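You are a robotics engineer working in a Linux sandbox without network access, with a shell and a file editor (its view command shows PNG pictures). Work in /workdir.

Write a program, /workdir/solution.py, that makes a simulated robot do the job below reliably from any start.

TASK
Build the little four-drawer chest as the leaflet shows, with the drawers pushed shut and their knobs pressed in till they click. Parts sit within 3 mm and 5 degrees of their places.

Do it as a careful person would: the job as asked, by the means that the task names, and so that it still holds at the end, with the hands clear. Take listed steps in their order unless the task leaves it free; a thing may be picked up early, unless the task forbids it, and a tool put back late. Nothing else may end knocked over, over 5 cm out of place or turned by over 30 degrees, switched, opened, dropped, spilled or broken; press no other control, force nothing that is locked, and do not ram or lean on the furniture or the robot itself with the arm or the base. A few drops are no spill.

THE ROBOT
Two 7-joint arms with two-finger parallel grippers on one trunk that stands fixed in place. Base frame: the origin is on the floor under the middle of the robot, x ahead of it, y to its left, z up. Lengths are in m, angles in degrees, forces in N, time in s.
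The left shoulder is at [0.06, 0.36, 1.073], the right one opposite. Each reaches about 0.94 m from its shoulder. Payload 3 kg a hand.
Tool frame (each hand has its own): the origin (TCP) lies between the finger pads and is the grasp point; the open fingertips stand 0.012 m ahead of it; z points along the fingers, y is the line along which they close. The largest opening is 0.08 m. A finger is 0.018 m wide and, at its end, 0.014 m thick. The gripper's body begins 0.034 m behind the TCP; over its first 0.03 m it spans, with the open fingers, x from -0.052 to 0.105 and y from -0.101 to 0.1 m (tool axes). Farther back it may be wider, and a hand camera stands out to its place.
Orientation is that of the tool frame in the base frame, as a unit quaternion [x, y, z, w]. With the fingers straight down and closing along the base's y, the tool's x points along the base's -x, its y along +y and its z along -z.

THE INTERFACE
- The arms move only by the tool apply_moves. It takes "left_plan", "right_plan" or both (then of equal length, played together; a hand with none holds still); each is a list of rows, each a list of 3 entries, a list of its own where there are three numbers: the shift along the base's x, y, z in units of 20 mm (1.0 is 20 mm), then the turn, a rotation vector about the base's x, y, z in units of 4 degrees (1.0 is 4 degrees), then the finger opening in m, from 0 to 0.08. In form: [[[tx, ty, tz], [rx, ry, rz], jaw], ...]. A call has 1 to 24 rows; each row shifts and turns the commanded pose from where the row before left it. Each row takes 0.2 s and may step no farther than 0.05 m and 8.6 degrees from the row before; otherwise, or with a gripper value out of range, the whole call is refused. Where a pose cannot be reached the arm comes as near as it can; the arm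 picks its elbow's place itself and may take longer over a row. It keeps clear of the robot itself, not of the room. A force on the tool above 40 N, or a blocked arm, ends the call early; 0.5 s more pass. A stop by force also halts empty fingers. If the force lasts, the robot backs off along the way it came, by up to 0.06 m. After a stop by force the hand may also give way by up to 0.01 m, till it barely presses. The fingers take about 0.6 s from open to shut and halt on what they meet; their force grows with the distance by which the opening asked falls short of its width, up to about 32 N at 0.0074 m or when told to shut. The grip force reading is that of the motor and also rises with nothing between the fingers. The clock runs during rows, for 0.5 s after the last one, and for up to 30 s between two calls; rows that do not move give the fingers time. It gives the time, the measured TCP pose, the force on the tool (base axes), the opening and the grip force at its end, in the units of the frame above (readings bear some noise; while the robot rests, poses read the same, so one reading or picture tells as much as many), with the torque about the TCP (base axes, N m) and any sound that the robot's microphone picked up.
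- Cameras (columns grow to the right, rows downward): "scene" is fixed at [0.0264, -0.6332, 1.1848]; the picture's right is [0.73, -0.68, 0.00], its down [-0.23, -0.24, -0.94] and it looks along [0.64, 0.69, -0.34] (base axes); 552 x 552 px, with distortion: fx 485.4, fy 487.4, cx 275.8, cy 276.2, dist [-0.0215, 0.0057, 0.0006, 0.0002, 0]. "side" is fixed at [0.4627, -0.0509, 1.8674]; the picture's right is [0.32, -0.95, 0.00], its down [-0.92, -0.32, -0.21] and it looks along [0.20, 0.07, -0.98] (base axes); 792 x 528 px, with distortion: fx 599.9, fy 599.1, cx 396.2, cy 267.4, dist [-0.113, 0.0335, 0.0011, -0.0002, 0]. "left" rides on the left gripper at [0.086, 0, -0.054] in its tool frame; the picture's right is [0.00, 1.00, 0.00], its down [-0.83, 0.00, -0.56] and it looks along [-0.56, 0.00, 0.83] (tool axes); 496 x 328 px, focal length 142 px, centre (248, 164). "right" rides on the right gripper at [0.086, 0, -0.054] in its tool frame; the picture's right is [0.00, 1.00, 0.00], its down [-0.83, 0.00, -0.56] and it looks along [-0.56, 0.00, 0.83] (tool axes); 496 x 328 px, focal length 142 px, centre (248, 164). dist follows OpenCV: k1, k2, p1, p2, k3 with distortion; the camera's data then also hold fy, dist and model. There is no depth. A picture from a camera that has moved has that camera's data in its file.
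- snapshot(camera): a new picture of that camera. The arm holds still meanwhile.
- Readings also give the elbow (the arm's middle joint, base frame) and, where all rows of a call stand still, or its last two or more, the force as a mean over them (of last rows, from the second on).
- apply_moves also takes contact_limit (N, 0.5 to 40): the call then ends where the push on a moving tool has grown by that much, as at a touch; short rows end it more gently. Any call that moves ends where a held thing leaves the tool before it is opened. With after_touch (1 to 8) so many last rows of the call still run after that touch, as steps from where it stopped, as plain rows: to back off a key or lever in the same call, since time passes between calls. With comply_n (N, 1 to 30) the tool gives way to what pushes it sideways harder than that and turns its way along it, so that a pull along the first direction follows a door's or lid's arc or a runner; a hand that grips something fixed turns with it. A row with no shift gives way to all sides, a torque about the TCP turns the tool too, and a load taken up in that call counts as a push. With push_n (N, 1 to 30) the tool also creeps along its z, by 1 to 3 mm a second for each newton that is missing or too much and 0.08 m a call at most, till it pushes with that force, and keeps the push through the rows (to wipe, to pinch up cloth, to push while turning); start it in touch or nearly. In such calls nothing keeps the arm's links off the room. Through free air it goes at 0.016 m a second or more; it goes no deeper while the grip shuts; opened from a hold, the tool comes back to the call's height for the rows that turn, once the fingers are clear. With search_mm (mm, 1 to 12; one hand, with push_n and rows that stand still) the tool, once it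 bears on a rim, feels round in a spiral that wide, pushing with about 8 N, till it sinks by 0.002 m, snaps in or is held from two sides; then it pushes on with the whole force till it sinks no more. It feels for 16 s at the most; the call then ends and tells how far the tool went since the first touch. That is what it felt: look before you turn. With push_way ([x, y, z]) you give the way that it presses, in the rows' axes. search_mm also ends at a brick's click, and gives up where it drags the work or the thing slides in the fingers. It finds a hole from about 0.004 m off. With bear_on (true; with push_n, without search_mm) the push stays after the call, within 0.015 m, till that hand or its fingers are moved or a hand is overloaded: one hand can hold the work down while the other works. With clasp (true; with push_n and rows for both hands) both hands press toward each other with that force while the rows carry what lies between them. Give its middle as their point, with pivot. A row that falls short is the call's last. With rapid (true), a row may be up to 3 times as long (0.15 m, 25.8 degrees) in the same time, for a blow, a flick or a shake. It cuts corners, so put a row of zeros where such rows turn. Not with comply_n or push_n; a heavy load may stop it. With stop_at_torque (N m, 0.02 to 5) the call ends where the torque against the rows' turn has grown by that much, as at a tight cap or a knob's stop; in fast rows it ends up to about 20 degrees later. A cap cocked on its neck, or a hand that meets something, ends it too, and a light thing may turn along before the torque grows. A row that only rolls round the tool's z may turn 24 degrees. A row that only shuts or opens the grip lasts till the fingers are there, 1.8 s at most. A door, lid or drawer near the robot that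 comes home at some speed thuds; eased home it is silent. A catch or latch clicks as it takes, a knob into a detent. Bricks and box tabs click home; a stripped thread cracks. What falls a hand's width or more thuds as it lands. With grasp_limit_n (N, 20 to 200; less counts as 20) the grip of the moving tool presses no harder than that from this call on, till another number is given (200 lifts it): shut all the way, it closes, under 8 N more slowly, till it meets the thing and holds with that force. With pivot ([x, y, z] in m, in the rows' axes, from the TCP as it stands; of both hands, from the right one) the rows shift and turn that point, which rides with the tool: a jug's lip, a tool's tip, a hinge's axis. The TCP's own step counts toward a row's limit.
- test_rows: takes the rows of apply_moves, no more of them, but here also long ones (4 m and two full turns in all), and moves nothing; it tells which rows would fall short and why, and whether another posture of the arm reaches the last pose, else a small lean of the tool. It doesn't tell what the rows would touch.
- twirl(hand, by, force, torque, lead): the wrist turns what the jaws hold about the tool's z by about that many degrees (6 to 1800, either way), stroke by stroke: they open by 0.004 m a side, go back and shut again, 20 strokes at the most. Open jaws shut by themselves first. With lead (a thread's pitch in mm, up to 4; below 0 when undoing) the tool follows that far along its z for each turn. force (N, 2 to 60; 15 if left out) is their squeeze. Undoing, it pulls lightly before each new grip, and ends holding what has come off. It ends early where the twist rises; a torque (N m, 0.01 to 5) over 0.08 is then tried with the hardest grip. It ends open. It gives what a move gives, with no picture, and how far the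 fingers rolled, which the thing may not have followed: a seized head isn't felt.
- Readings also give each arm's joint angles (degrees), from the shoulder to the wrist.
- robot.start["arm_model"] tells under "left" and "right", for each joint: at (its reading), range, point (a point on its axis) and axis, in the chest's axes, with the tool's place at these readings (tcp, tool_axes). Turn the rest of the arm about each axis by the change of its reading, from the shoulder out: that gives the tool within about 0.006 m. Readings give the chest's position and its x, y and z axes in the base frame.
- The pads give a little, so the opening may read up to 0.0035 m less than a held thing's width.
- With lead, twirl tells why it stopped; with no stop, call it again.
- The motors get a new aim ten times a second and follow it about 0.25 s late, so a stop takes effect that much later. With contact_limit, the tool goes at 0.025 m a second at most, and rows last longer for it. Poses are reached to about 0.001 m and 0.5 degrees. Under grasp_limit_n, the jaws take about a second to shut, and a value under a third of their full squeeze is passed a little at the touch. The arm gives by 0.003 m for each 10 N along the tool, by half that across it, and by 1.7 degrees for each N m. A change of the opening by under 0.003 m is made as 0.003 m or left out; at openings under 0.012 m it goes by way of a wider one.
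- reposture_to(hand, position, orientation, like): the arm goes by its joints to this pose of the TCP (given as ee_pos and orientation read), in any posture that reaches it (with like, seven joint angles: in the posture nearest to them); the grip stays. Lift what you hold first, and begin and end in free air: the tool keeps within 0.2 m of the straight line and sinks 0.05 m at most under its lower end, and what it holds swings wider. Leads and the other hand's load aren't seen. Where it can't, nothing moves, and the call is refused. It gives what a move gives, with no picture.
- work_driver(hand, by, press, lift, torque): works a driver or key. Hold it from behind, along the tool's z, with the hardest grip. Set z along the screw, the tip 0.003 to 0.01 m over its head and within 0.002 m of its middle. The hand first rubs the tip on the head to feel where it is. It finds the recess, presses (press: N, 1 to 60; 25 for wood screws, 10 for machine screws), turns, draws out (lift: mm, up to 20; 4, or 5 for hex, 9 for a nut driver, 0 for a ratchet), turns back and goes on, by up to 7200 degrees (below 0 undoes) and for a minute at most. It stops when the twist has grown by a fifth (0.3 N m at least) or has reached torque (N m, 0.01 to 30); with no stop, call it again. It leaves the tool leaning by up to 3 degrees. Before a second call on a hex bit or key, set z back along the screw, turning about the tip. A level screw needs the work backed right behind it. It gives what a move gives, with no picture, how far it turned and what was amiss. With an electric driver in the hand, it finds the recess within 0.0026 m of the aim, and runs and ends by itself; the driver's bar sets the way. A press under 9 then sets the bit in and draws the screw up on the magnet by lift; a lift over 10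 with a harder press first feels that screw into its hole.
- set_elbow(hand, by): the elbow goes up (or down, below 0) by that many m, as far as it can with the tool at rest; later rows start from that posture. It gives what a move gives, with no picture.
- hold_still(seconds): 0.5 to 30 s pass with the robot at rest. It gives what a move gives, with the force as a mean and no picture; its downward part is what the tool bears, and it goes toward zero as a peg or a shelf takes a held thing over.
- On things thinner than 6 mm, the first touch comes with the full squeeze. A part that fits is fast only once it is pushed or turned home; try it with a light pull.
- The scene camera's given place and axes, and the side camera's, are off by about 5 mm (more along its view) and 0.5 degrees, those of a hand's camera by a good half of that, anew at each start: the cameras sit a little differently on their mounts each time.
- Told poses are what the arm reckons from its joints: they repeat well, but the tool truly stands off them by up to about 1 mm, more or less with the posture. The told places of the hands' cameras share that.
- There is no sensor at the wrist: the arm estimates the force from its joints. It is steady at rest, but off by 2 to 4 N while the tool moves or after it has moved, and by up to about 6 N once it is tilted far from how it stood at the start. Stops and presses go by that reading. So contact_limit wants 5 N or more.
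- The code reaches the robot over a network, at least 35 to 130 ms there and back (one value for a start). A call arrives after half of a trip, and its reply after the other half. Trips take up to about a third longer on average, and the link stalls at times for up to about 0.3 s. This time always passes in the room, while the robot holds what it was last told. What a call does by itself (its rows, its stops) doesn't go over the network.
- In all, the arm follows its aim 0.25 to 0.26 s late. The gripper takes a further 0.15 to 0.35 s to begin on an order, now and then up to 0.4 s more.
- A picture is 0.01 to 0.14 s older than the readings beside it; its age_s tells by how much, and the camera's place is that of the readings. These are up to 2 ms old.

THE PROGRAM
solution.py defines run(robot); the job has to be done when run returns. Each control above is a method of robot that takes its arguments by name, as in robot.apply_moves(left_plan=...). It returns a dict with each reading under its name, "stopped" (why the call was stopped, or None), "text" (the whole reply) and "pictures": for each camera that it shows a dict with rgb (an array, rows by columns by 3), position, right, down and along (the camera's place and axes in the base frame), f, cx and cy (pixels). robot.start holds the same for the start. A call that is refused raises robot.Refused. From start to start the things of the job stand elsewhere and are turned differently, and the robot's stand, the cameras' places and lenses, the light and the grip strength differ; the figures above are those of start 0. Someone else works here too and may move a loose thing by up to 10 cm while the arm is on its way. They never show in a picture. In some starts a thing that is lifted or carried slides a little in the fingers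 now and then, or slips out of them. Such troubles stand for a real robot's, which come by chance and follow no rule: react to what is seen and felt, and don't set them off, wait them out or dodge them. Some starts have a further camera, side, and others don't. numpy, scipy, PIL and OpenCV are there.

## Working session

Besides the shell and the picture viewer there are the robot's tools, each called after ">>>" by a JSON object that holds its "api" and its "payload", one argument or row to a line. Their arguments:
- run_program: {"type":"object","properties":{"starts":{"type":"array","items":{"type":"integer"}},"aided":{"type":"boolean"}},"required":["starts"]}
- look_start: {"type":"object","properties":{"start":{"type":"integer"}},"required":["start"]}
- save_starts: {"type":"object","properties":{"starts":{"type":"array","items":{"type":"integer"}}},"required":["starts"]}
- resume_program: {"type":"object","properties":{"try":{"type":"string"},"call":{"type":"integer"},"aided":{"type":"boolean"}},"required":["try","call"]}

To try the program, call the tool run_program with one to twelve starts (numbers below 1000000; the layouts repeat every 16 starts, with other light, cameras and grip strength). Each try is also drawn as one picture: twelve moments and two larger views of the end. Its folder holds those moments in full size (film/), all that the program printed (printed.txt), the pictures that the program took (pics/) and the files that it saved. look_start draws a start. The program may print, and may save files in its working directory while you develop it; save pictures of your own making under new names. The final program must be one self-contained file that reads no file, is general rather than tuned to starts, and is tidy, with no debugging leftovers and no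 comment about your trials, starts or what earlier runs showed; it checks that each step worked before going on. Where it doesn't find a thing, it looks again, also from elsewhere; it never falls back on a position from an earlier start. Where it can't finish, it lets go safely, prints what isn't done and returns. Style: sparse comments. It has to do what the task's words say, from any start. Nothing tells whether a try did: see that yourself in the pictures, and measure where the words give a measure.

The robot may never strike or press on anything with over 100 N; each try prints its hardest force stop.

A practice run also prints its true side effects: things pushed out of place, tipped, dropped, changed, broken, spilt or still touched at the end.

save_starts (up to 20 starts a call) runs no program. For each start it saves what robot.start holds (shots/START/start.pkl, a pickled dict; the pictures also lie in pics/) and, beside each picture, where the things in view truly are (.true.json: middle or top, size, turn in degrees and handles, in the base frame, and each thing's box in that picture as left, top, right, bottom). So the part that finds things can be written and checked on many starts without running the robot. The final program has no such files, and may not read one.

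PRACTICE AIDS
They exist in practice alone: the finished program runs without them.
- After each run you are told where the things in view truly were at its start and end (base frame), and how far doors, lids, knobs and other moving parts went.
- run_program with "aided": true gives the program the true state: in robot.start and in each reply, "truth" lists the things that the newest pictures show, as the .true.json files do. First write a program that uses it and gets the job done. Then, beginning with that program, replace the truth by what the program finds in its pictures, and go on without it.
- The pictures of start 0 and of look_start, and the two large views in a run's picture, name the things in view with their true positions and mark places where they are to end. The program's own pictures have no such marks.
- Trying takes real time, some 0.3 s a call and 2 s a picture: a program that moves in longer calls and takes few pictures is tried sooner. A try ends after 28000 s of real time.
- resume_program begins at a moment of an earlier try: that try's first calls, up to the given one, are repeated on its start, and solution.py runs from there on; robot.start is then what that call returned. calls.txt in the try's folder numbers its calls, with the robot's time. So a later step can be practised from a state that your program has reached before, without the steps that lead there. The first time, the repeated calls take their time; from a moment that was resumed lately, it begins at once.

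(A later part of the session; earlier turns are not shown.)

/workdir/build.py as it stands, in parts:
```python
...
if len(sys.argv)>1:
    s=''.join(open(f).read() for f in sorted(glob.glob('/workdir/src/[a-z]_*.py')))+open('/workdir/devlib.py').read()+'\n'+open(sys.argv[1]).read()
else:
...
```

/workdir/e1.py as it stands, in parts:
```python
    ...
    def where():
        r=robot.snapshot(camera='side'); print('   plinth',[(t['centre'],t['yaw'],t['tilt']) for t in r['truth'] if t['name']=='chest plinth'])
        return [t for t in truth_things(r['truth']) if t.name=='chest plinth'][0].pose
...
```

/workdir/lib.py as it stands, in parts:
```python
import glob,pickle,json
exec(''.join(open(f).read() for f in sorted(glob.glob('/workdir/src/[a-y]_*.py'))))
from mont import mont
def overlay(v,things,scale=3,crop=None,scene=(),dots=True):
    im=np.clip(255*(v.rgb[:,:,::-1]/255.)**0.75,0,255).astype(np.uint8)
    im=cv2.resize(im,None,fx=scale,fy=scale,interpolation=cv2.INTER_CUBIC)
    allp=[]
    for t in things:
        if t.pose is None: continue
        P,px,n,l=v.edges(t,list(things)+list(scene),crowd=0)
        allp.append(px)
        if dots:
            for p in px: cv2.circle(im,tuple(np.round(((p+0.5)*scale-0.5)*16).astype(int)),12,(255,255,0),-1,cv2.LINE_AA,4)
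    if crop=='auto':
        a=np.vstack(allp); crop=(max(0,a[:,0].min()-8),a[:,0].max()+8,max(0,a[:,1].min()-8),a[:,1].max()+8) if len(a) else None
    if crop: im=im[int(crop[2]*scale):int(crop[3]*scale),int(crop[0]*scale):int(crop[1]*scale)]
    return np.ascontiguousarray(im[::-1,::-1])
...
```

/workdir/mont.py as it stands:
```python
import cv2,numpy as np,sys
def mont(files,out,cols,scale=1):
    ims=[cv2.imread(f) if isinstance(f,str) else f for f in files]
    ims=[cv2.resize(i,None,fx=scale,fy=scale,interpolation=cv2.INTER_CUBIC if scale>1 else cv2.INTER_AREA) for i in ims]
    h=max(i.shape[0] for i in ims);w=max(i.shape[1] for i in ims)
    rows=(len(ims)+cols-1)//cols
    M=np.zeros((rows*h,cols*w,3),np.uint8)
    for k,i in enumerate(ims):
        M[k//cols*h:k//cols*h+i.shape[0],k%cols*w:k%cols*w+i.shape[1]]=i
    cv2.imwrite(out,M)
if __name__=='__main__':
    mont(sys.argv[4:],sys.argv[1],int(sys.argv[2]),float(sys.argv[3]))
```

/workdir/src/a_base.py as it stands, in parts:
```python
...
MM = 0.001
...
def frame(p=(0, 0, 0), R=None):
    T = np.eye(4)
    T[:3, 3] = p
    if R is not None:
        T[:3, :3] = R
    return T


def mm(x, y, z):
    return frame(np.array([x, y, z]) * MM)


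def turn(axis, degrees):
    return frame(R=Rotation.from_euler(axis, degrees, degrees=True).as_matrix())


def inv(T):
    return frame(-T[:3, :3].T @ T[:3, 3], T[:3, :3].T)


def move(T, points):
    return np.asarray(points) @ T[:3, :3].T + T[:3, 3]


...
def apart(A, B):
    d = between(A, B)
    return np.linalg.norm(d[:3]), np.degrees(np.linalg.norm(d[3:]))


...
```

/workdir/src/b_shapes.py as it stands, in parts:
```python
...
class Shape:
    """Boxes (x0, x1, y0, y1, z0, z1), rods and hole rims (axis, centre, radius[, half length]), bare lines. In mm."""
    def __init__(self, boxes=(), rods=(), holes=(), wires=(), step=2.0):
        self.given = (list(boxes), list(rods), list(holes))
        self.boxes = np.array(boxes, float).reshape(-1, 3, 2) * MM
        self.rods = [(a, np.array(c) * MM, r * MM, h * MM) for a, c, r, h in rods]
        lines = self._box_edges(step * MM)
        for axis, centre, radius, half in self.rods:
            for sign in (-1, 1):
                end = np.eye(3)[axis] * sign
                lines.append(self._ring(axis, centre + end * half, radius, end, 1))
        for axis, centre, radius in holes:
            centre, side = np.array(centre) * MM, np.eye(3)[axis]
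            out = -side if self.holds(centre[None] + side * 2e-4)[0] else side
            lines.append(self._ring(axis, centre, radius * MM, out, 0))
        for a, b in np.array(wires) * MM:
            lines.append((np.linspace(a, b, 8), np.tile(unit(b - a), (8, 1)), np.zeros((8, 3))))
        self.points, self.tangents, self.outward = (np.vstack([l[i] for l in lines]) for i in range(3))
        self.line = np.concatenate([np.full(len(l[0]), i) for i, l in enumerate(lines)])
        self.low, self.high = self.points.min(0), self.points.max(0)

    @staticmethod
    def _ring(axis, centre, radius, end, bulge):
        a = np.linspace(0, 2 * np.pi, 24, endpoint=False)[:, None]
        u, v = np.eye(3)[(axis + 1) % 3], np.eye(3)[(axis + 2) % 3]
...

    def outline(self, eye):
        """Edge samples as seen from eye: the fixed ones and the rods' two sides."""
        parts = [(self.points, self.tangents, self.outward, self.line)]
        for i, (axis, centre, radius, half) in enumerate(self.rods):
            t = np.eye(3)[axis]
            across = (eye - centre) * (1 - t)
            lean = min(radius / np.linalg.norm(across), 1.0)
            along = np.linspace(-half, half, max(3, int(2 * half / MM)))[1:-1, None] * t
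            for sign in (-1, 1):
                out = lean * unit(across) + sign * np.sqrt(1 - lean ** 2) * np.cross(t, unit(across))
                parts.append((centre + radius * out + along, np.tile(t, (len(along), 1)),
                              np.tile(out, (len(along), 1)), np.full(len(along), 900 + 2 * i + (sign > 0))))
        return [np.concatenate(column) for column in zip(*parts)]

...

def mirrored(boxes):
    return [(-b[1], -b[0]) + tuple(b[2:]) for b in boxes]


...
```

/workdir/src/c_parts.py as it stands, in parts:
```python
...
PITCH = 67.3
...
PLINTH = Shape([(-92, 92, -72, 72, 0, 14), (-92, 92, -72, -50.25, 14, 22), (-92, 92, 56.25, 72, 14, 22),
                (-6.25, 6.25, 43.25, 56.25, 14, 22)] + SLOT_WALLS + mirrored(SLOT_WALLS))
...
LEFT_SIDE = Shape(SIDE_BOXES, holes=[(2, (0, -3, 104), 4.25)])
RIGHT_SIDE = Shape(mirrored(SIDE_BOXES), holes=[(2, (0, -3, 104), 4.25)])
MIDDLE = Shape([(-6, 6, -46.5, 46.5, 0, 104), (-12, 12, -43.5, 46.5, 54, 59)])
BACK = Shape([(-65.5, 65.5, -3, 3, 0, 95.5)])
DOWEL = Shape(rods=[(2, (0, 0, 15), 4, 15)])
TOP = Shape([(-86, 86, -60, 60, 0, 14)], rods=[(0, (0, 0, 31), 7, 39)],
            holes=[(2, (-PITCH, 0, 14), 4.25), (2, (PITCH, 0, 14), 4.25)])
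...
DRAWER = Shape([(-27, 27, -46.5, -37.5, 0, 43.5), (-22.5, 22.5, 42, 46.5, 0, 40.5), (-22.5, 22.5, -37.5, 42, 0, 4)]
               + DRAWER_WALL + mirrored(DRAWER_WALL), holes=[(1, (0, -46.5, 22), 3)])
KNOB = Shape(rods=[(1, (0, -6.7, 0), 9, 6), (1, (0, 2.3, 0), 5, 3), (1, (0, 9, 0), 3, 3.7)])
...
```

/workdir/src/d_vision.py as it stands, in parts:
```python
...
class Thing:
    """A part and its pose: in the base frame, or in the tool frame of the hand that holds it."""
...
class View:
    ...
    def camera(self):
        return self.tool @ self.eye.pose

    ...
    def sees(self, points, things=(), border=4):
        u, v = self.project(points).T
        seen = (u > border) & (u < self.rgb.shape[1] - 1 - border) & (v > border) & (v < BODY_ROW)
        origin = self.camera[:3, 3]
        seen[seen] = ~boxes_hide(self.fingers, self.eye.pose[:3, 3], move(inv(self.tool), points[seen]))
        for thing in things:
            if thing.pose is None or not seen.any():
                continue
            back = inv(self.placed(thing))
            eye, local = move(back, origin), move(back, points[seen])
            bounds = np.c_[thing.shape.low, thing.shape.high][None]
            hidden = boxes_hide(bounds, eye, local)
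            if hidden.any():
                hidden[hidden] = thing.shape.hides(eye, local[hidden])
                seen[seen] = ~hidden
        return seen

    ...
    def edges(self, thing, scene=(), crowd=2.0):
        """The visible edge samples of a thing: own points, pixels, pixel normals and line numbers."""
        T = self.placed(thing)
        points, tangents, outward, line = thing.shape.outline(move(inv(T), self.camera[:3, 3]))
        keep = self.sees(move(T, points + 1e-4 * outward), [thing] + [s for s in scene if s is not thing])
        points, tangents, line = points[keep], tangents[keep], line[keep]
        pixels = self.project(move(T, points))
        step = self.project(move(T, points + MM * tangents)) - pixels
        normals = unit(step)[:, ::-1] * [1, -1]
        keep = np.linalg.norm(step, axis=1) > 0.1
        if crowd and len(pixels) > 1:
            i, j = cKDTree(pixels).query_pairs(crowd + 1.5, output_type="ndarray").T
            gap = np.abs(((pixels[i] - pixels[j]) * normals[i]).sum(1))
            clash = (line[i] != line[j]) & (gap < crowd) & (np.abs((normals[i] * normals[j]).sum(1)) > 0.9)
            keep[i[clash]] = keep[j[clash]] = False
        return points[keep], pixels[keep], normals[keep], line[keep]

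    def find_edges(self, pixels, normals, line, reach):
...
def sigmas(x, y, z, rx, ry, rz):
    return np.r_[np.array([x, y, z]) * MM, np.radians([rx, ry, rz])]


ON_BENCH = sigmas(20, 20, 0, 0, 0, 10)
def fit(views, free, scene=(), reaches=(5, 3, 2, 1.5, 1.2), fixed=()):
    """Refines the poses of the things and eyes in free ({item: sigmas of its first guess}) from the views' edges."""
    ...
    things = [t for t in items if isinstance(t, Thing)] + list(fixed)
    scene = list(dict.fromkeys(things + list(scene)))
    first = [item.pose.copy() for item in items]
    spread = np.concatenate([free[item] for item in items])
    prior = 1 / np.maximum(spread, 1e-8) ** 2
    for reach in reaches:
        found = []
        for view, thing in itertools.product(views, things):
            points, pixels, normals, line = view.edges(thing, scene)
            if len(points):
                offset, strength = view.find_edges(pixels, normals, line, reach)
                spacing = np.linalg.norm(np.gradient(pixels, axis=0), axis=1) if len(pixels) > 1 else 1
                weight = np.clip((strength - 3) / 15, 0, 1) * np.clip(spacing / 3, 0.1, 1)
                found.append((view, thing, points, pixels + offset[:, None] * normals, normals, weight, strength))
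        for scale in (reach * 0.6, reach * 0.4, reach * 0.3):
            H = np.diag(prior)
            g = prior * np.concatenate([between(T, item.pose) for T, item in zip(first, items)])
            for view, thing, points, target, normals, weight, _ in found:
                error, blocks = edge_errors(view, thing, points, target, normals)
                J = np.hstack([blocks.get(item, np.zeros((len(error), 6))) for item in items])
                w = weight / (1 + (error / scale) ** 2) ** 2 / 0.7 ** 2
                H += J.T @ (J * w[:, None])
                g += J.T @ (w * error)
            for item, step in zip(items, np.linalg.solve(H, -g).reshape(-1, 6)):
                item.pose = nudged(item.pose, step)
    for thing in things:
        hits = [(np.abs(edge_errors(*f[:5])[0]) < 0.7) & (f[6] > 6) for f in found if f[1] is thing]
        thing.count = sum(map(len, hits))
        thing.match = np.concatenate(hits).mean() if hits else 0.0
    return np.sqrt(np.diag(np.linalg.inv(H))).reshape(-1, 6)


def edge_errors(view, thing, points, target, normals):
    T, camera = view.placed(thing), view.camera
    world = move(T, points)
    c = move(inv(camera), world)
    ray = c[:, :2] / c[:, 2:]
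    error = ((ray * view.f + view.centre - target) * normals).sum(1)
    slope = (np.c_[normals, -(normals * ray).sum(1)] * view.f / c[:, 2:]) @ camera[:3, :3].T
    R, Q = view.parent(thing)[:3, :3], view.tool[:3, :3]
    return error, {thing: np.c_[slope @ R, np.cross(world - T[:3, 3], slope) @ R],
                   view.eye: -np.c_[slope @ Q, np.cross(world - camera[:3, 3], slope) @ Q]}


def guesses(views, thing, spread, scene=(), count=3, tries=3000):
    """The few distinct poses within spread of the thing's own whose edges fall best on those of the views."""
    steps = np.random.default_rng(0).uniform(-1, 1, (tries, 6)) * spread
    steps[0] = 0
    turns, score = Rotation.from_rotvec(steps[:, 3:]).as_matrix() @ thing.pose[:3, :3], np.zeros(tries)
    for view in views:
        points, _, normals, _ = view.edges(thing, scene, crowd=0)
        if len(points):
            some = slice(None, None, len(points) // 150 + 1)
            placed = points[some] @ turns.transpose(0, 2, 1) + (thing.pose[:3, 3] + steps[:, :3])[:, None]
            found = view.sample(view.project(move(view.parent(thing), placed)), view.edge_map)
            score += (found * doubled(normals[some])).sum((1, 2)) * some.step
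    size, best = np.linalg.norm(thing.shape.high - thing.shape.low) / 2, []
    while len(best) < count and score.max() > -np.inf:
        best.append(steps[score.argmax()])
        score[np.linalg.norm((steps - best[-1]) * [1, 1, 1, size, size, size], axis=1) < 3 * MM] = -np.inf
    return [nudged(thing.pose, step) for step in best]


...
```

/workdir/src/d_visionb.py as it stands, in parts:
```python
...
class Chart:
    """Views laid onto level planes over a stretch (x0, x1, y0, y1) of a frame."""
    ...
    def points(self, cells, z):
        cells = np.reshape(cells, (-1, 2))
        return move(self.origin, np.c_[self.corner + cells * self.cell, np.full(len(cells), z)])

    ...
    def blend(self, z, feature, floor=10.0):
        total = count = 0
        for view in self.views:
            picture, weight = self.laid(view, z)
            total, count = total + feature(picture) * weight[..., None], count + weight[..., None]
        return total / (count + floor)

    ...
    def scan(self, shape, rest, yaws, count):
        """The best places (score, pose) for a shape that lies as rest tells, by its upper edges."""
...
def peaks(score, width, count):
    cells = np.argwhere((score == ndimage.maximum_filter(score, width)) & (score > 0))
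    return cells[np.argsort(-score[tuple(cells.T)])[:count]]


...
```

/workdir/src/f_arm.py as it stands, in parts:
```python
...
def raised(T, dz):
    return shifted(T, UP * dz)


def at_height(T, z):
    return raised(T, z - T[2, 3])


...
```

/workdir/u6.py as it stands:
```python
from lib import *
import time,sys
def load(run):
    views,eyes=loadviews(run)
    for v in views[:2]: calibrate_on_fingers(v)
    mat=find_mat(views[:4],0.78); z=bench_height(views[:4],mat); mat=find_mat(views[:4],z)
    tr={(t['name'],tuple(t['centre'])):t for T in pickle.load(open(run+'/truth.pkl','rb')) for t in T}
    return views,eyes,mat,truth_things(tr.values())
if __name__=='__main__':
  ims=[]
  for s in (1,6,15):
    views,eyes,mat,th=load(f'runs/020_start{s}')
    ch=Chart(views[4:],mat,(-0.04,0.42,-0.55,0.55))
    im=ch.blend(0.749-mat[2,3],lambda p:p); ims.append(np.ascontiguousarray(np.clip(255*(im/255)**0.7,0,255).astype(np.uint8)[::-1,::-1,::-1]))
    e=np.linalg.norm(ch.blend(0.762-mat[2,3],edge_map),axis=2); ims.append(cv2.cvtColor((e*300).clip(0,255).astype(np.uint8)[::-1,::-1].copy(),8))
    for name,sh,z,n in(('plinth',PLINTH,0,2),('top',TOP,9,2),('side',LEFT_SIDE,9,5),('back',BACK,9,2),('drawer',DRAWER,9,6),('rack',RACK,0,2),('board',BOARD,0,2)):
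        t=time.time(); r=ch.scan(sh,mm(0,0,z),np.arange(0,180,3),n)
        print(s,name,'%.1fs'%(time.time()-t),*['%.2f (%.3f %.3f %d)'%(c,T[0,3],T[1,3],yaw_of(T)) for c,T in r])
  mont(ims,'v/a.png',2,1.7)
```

View /workdir/v/a.png

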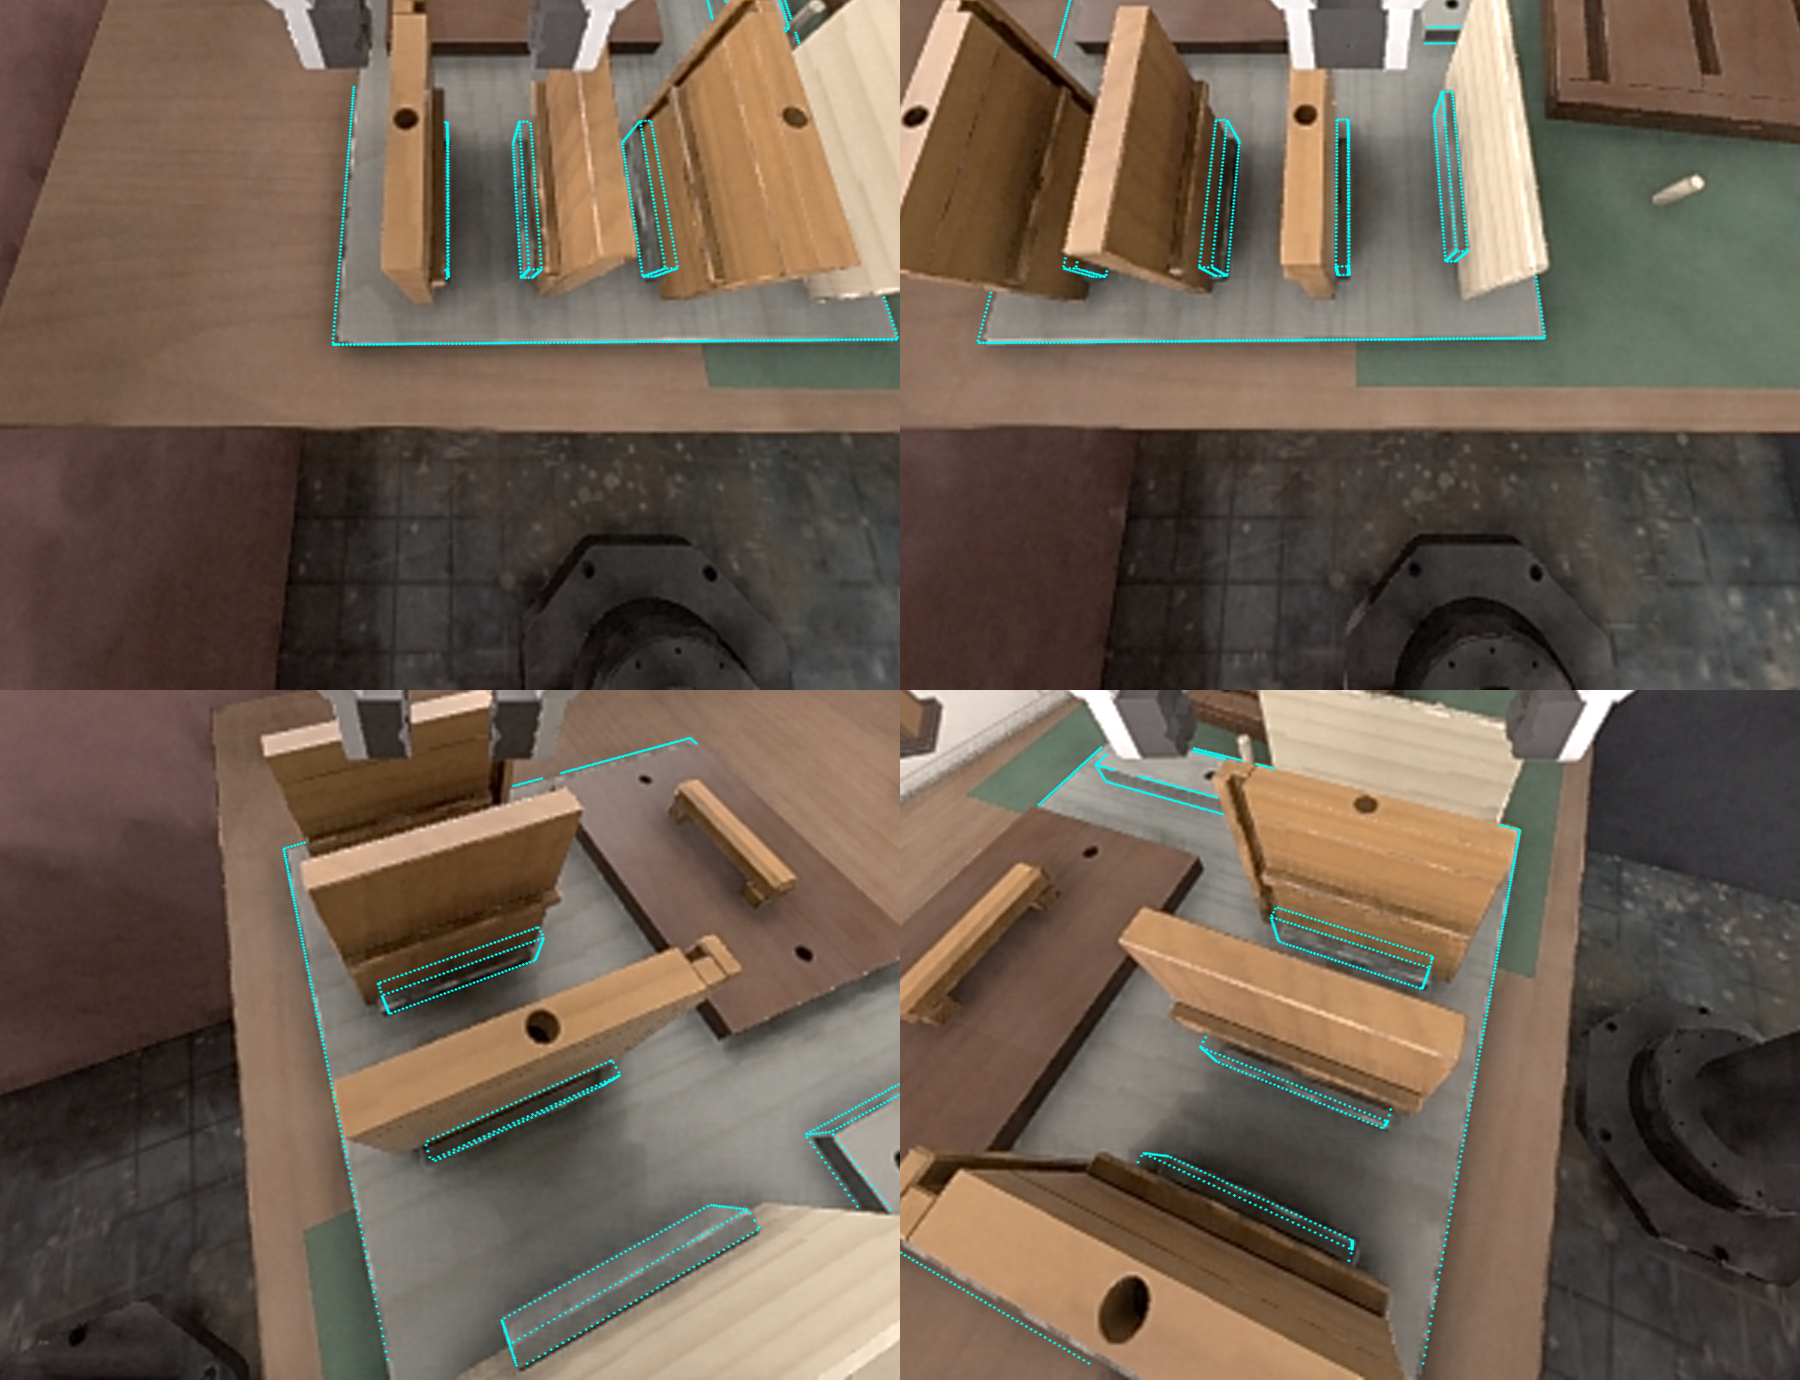

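```bash
cd /workdir && python3 - <<'E'
p='src/c_parts.py'; s=open(p).read()
a=s.index('RACK = ')
s=s[:a]+'''
RAILS = [(x + a, x + b, -123, -44, 9, 35) for x in (-99, -34, 31.5) for a, b in ((-12, -6.5), (6.5, 12))]
RACK = Shape([(-144, 145, -155, 155, 0, 9), (94, 130, 30, 130, 9, 21), (98, 103, -115, -25, 9, 35.5),
              (109.6, 114.6, -115, -25, 9, 35.5)] + RAILS, step=4)
BOARD = Shape([(-138, 138, -123.5, 123.5, 0, 9)], step=4)
BENCH = Shape([(-25, 600, -650, 650, -40, 0)], step=8)
COLUMNS = (-109.5, -36.5, 36.5, 109.5)
'''
open(p,'w').write(s)
p='src/b_shapes.py'; s=open(p).read()
s=s.replace('''        self.low, self.high = self.points.min(0), self.points.max(0)
''','''        self.low, self.high = self.points.min(0), self.points.max(0)
        halves = [(c, np.where(np.arange(3) == a, h, r)) for a, c, r, h in self.rods]
        self.solids = np.vstack([self.boxes] + [np.c_[c - h, c + h][None] for c, h in halves])
        self.middle, self.radius = (self.low + self.high) / 2, np.linalg.norm(self.high - self.low) / 2
''')
s=s.replace('''    def outline(self, eye):''','''    def near(self, points, margin):
        p = points[((points > self.low - margin) & (points < self.high + margin)).all(1)][:, None]
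        return ((p > self.solids[..., 0] - margin) & (p < self.solids[..., 1] + margin)).all(2).any()

    def outline(self, eye):''')
s=s.replace('''def mirrored(''','''def touch(a, A, b, B, margin=0.0):
    """Whether shape a at pose A comes within margin of shape b at pose B."""
    X = inv(A) @ B
    middle = move(X, b.middle)
    if np.linalg.norm(middle - np.clip(middle, a.low, a.high)) > b.radius + 2 * abs(margin):
        return False
    return a.near(move(X, b.points), margin) or b.near(move(inv(X), a.points), margin)


def mirrored(''')
open(p,'w').write(s)
p='src/d_vision.py'; s=open(p).read()
old=s[s.index("    for thing in things:\n        hits"):s.index("    return np.sqrt(np.diag(np.linalg.inv(H)))")]
s=s.replace(old,'''    for thing in things:
        grade(thing, [f for f in found if f[1] is thing])
''')
s=s.replace('''def edge_errors(''','''def grade(thing, found):
    """Sets a thing's match: the share of its edges that show, with most weight on the way they show least in."""
    thing.match, thing.count = 0.0, sum(len(f[2]) for f in found)
    if found:
        hits = np.concatenate([(np.abs(edge_errors(*f[:5])[0]) < 0.7) & (f[6] > 6) for f in found])
        ways = np.concatenate([f[7] for f in found])
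        shares = [hits[ways == way].mean() for way in range(4) if (ways == way).mean() > 0.15]
        thing.match = float(hits.mean() + min(shares)) / 2


def edge_errors(''')
s=s.replace('''            points, pixels, normals, line = view.edges(thing, scene)
            if len(points):
                offset''','''            points, pixels, normals, line, way = view.edges(thing, scene)
            if len(points):
                offset''')
s=s.replace('''found.append((view, thing, points, pixels + offset[:, None] * normals, normals, weight, strength))''','''found.append((view, thing, points, pixels + offset[:, None] * normals, normals, weight, strength, way))''')
s=s.replace("for view, thing, points, target, normals, weight, _ in found:","for view, thing, points, target, normals, weight, *_ in found:")
s=s.replace('''own points, pixels, pixel normals and line numbers."""''','''own points, pixels, pixel normals, line numbers and axes (3: none)."""''')
s=s.replace("        return points[keep], pixels[keep], normals[keep], line[keep]\n","        way = np.where(np.abs(tangents).max(1) > 0.999, np.abs(tangents).argmax(1), 3)\n        return points[keep], pixels[keep], normals[keep], line[keep], way[keep]\n")
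s=s.replace("points, _, normals, _ = view.edges(thing, scene, crowd=0)","points, _, normals, *_ = view.edges(thing, scene, crowd=0)")
s=s.replace("size, best = np.linalg.norm(thing.shape.high - thing.shape.low) / 2, []","size, best = thing.shape.radius, []")
open(p,'w').write(s)
s=open('lib.py').read().replace("P,px,n,l=v.edges","P,px,n,l,_=v.edges").replace("src/[a-y]_*.py","src/[a-z]_*.py"); open('lib.py','w').write(s)
E
cat > src/g_world.py <<'E'


# ---------------------------------------------------------------- the bench and what is on it

FACING = turn("z", -90)
LYING = 0.55


class Part(Thing):
    """A part of the chest; seat is its place on the plinth in mm, home its place on the rack or board."""

    def __init__(self, name, shape, seat=None, holder=None, home=None):
        super().__init__(name, shape)
        self.seat, self.holder, self.home, self.fitted = seat, holder, home, False


class World:
    def __init__(self):
        self.bench, self.leaflet = Thing("bench", BENCH), Thing("leaflet", BENCH)
        self.rack, self.board = rack, board = Thing("rack", RACK), Thing("board", BOARD)
        self.chest = Part("plinth", PLINTH)
        self.panels = [Part("left side panel", LEFT_SIDE, (-PITCH, 3, 14), rack, mm(-99, -82, 9)),
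                       Part("right side panel", RIGHT_SIDE, (PITCH, 3, 14), rack, mm(31.5, -82, 9)),
                       Part("middle panel", MIDDLE, (0, -3.5, 14), rack, mm(-34, -85, 9)),
                       Part("back panel", BACK, (0, 47.3, 22), rack, mm(106.3, -70, 9) @ turn("z", 90))]
        self.dowels = [Part("dowel", DOWEL) for _ in range(2)]
        self.top = Part("top", TOP, (0, 0, 118))
        self.drawers = [Part("drawer", DRAWER, None, board, mm(x, 47, 9)) for x in COLUMNS]
        self.knobs = [Part("knob", KNOB, None, board, mm(x, -79, 18)) for x in COLUMNS]
        self.parts = [self.chest, *self.panels, *self.dowels, self.top, *self.drawers, *self.knobs]

    @property
    def level(self):
        return self.bench.pose[2, 3]

    @property
    def scene(self):
        """Everything with a known pose that can hide something."""
        return [t for t in [self.rack, self.board] + self.parts if t.pose is not None]

    def obstacles(self, *but):
        return [t for t in self.scene + [self.bench, self.leaflet] if t.pose is not None and not t.hand and t not in but]

    def ground(self, point):
        """The height of the flat surface under a point."""
        for plate in (self.rack, self.board):
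            p = move(inv(plate.pose), point)
            if (np.abs(p[:2]) < plate.shape.high[:2]).all():
                return plate.pose[2, 3] + 9 * MM
        return self.level

    def stood(self, pose, shape):
        """The pose raised or lowered till the shape rests on the surface under its middle."""
        return raised(pose, self.ground(move(pose, shape.middle)) - move(pose, shape.points)[:, 2].min())

    def vacant(self, part, pose, margin=-2.5 * MM):
        return not any(touch(part.shape, pose, t.shape, t.pose, margin) for t in self.obstacles(part, self.leaflet))

    def chart(self, views, scene=()):
        return Chart(views, self.bench.pose, (-0.04, 0.42, -0.56, 0.56), scene=scene)

    def choose(self, views, thing, poses, spread=ON_BENCH, enough=LYING):
        """Gives the thing the best matching of the poses, or none."""
        outcomes = [(0.0, None)]
        for pose in poses:
            thing.pose = pose
            nearest = sorted(views, key=lambda v: np.linalg.norm(v.camera[:3, 3] - pose[:3, 3]))[:4]
            fit(nearest, {thing: spread}, self.scene, (3, 2, 1.2))
            outcomes.append((thing.match * thing.count / (thing.count + 15), thing.pose))
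        thing.match, thing.pose = max(outcomes, key=lambda o: o[0])
        if thing.match < enough:
            thing.pose = None
        return thing.pose is not None

    def find_fixtures(self, views):
        chart, yaws = self.chart(views), np.arange(-110, -69, 2.5)
        back = self.panels[3]
        by_back = [T @ inv(back.home) for _, T in chart.scan(BACK, mm(0, 0, 9), yaws + 90, 2)]
        for plate, more in ((self.rack, by_back), (self.board, [])):
            poses = [T for _, T in chart.scan(plate.shape, np.eye(4), yaws, 4)] + more
            if not self.choose(views, plate, poses, sigmas(20, 20, 5, 0, 0, 10), 0.45):
                return False
        self.set_level((self.rack.pose[2, 3] + self.board.pose[2, 3]) / 2)
        return True

    def set_level(self, z):
        self.bench.pose = at_height(self.bench.pose, z)
        for thing in self.scene:
            thing.pose = self.stood(thing.pose, thing.shape) if thing in self.parts else at_height(thing.pose, z)

    def find_leaflet(self, views):
        """The leaflet as steps that lean back from its white foot."""
        chart = Chart(views, self.bench.pose, (0.28, 0.46, -0.56, 0.56), 4 * MM, self.scene)
        light = chart.blend(0, lambda picture: picture.min(2, keepdims=True), 0.1)[..., 0]
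        cells = chart.corner + np.argwhere(ndimage.binary_opening(light > 1.45 * np.median(light[:8]) + 25)) * chart.cell
        boxes = []
        for y in np.arange(-0.56, 0.56, 0.04):
            xs = cells[(cells[:, 1] >= y) & (cells[:, 1] < y + 0.04), 0]
            if len(xs) > 10:
                boxes += [(xs.min() + 0.3 * z, 0.6, y, y + 0.04, z, z + 0.06) for z in np.arange(0, 0.3, 0.06)]
        if boxes:
            self.leaflet.shape, self.leaflet.pose = Shape(np.array(boxes) / MM, step=10), self.bench.pose

    def find_by_edges(self, views, part):
        chart, poses = self.chart(views), []
        for lift in (0, 9):
            for _, T in chart.scan(part.shape, mm(0, 0, lift), np.arange(0, 180, 3), 12):
                if abs(self.ground(T[:3, 3]) - T[2, 3]) < 2 * MM and self.vacant(part, T, -5 * MM):
                    poses.append((_, T))
        poses = [T @ turn("z", a) for _, T in sorted(poses, key=lambda p: -p[0])[:4] for a in (0, 180)]
        return self.choose(views, part, poses)

    def find_dowel(self, views, dowel):
        disc = cv2.getStructuringElement(cv2.MORPH_ELLIPSE, (9, 9))

        def streak(picture):
            red = picture[..., 0]
            return np.clip(cv2.morphologyEx(red, cv2.MORPH_TOPHAT, disc) / (red + 20), 0, 0.3)[..., None]

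        chart = self.chart(views, [t for t in self.scene if t in self.parts])
        score = cv2.GaussianBlur(np.minimum(*(chart.blend(z, streak) for z in (0.016, 0.027))), (0, 0), 1)
        poses = [self.stood(frame(p), DOWEL) for p in chart.points(peaks(score, 7, 40), 0)]
        return self.choose(views, dowel, [T for T in poses if self.vacant(dowel, T, 0)][:6], sigmas(9, 9, 0, 0, 0, 0), 0.45)

    def take_stock(self, views, eyes):
        """Finds the parts, then refines them together with the cameras. Returns those not found."""
        stored = [part for part in self.parts if part.holder]
        for part in stored:
            part.pose = part.holder.pose @ part.home
        for part in stored:
            self.choose(views, part, [part.pose], sigmas(2, 2, 0, 0, 0, 1), 0.4)
        for part in (self.chest, self.top):
            self.find_by_edges(views, part)
        for lift in (2, 0):
            free = {thing: sigmas(2, 2, lift, 0, 0, 1) for thing in self.scene}
            fit(views, free | {eye: sigmas(1, 1, 1, 0.3, 0.3, 0.3) for eye in eyes}, reaches=(2, 1.2))
            sunk = [p.pose[2, 3] - self.stood(p.pose, p.shape)[2, 3] for p in self.scene if p in self.parts]
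            self.set_level((self.rack.pose[2, 3] + self.board.pose[2, 3]) / 2 + np.median(sunk))
        for dowel in self.dowels:
            self.find_dowel(views, dowel)
        self.find_leaflet(views)
        return [part for part in self.parts if part.pose is None]
E
cat > u9.py <<'E'
from u6 import *
ims=[]
for run in sys.argv[1:]:
    views,eyes,mat,th=load(run); t0=time.time()
    W=World(); W.bench.pose=mat; V=views[4:15]
    print(run,W.find_fixtures(V),round(W.rack.match,2),round(W.board.match,2),round(W.level,4),end=' ')
    miss=W.take_stock(V,eyes.values()); print('miss',[m.name for m in miss],'level %.4f'%W.level,'%.1fs'%(time.time()-t0))
    o=[]
    for p in W.parts:
        if p.pose is None: continue
        t=min([t for t in th if t.shape is p.shape],key=lambda t:apart(t.pose,p.pose)[0]); d,a=apart(t.pose,p.pose)
        o.append('%s %.2f %.1f/%.0f'%(p.name[:4],p.match,d*1000,a if p.shape is not DOWEL else 0))
    print('  ',' | '.join(o))
    print('   leaflet',W.leaflet.pose is not None and np.round(W.leaflet.shape.boxes[::5][:,:2,0]*1000).astype(int).tolist())
E
python3 u9.py runs/020_start*
```

```text
runs/020_start1 True 0.63 0.58 0.7393 miss [] level 0.7390 5.4s
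   plin 0.94 1.6/0 | left 0.89 1.3/0 | righ 0.87 1.3/0 | midd 0.86 1.9/0 | back 0.84 1.6/0 | dowe 0.65 1.9/0 | dowe 0.56 253.5/0 | top 0.78 1.4/180 | draw 0.87 1.9/0 | draw 0.83 1.7/0 | draw 0.85 1.6/0 | draw 0.84 1.3/0 | knob 0.64 1.8/0 | knob 0.69 1.7/0 | knob 0.72 2.4/0 | knob 0.65 2.0/0
   leaflet [[280, -560], [280, -520], [280, -480], [304, -440], [320, -400], [320, -360], [320, -320], [320, -280], [320, -240], [320, -200], [280, -160], [280, -120], [288, -80], [304, -40], [280, 0], [280, 40], [280, 80], [320, 120], [320, 160], [320, 200], [336, 240], [336, 280], [336, 320], [280, 360], [280, 400], [280, 440], [280, 480], [280, 520]]
runs/020_start15 False 0.58 0.43 0.742 Traceback (most recent call last):
  File "/workdir/u9.py", line 7, in <module>
    miss=W.take_stock(V,eyes.values()); print('miss',[m.name for m in miss],'level %.4f'%W.level,'%.1fs'%(time.time()-t0))
  File "<string>", line 865, in take_stock
ValueError: matmul: Input operand 0 does not have enough dimensions (has 0, gufunc core with signature (n?,k),(k,m?)->(n?,m?) requires 1)
```

```bash
cd /workdir && ls && wc -l src/*.py
```

```text
build.py
collect1.py
devlib.py
dv.py
e1.py
e2.py
e3.py
e4.py
e5.py
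e6.py
e7.py
e8.py
lib.py
mont.py
mv.py
pics
runs
shots
solution.py
src
start0
t1.py
t10.py
t11.py
t12.py
t2.py
t3.py
t4.py
t5.py
t6.py
t7.py
t8.py
t9.py
tab.py
tab2.py
u1.py
u2.py
u3.py
u4.py
u5.py
u6.py
u7.py
u8.py
u9.py
v
   75 src/a_base.py
  115 src/b_shapes.py
   25 src/c_parts.py
  242 src/d_vision.py
  111 src/d_visionb.py
   45 src/e_kin.py
  123 src/f_arm.py
  142 src/g_world.py
  878 total
```

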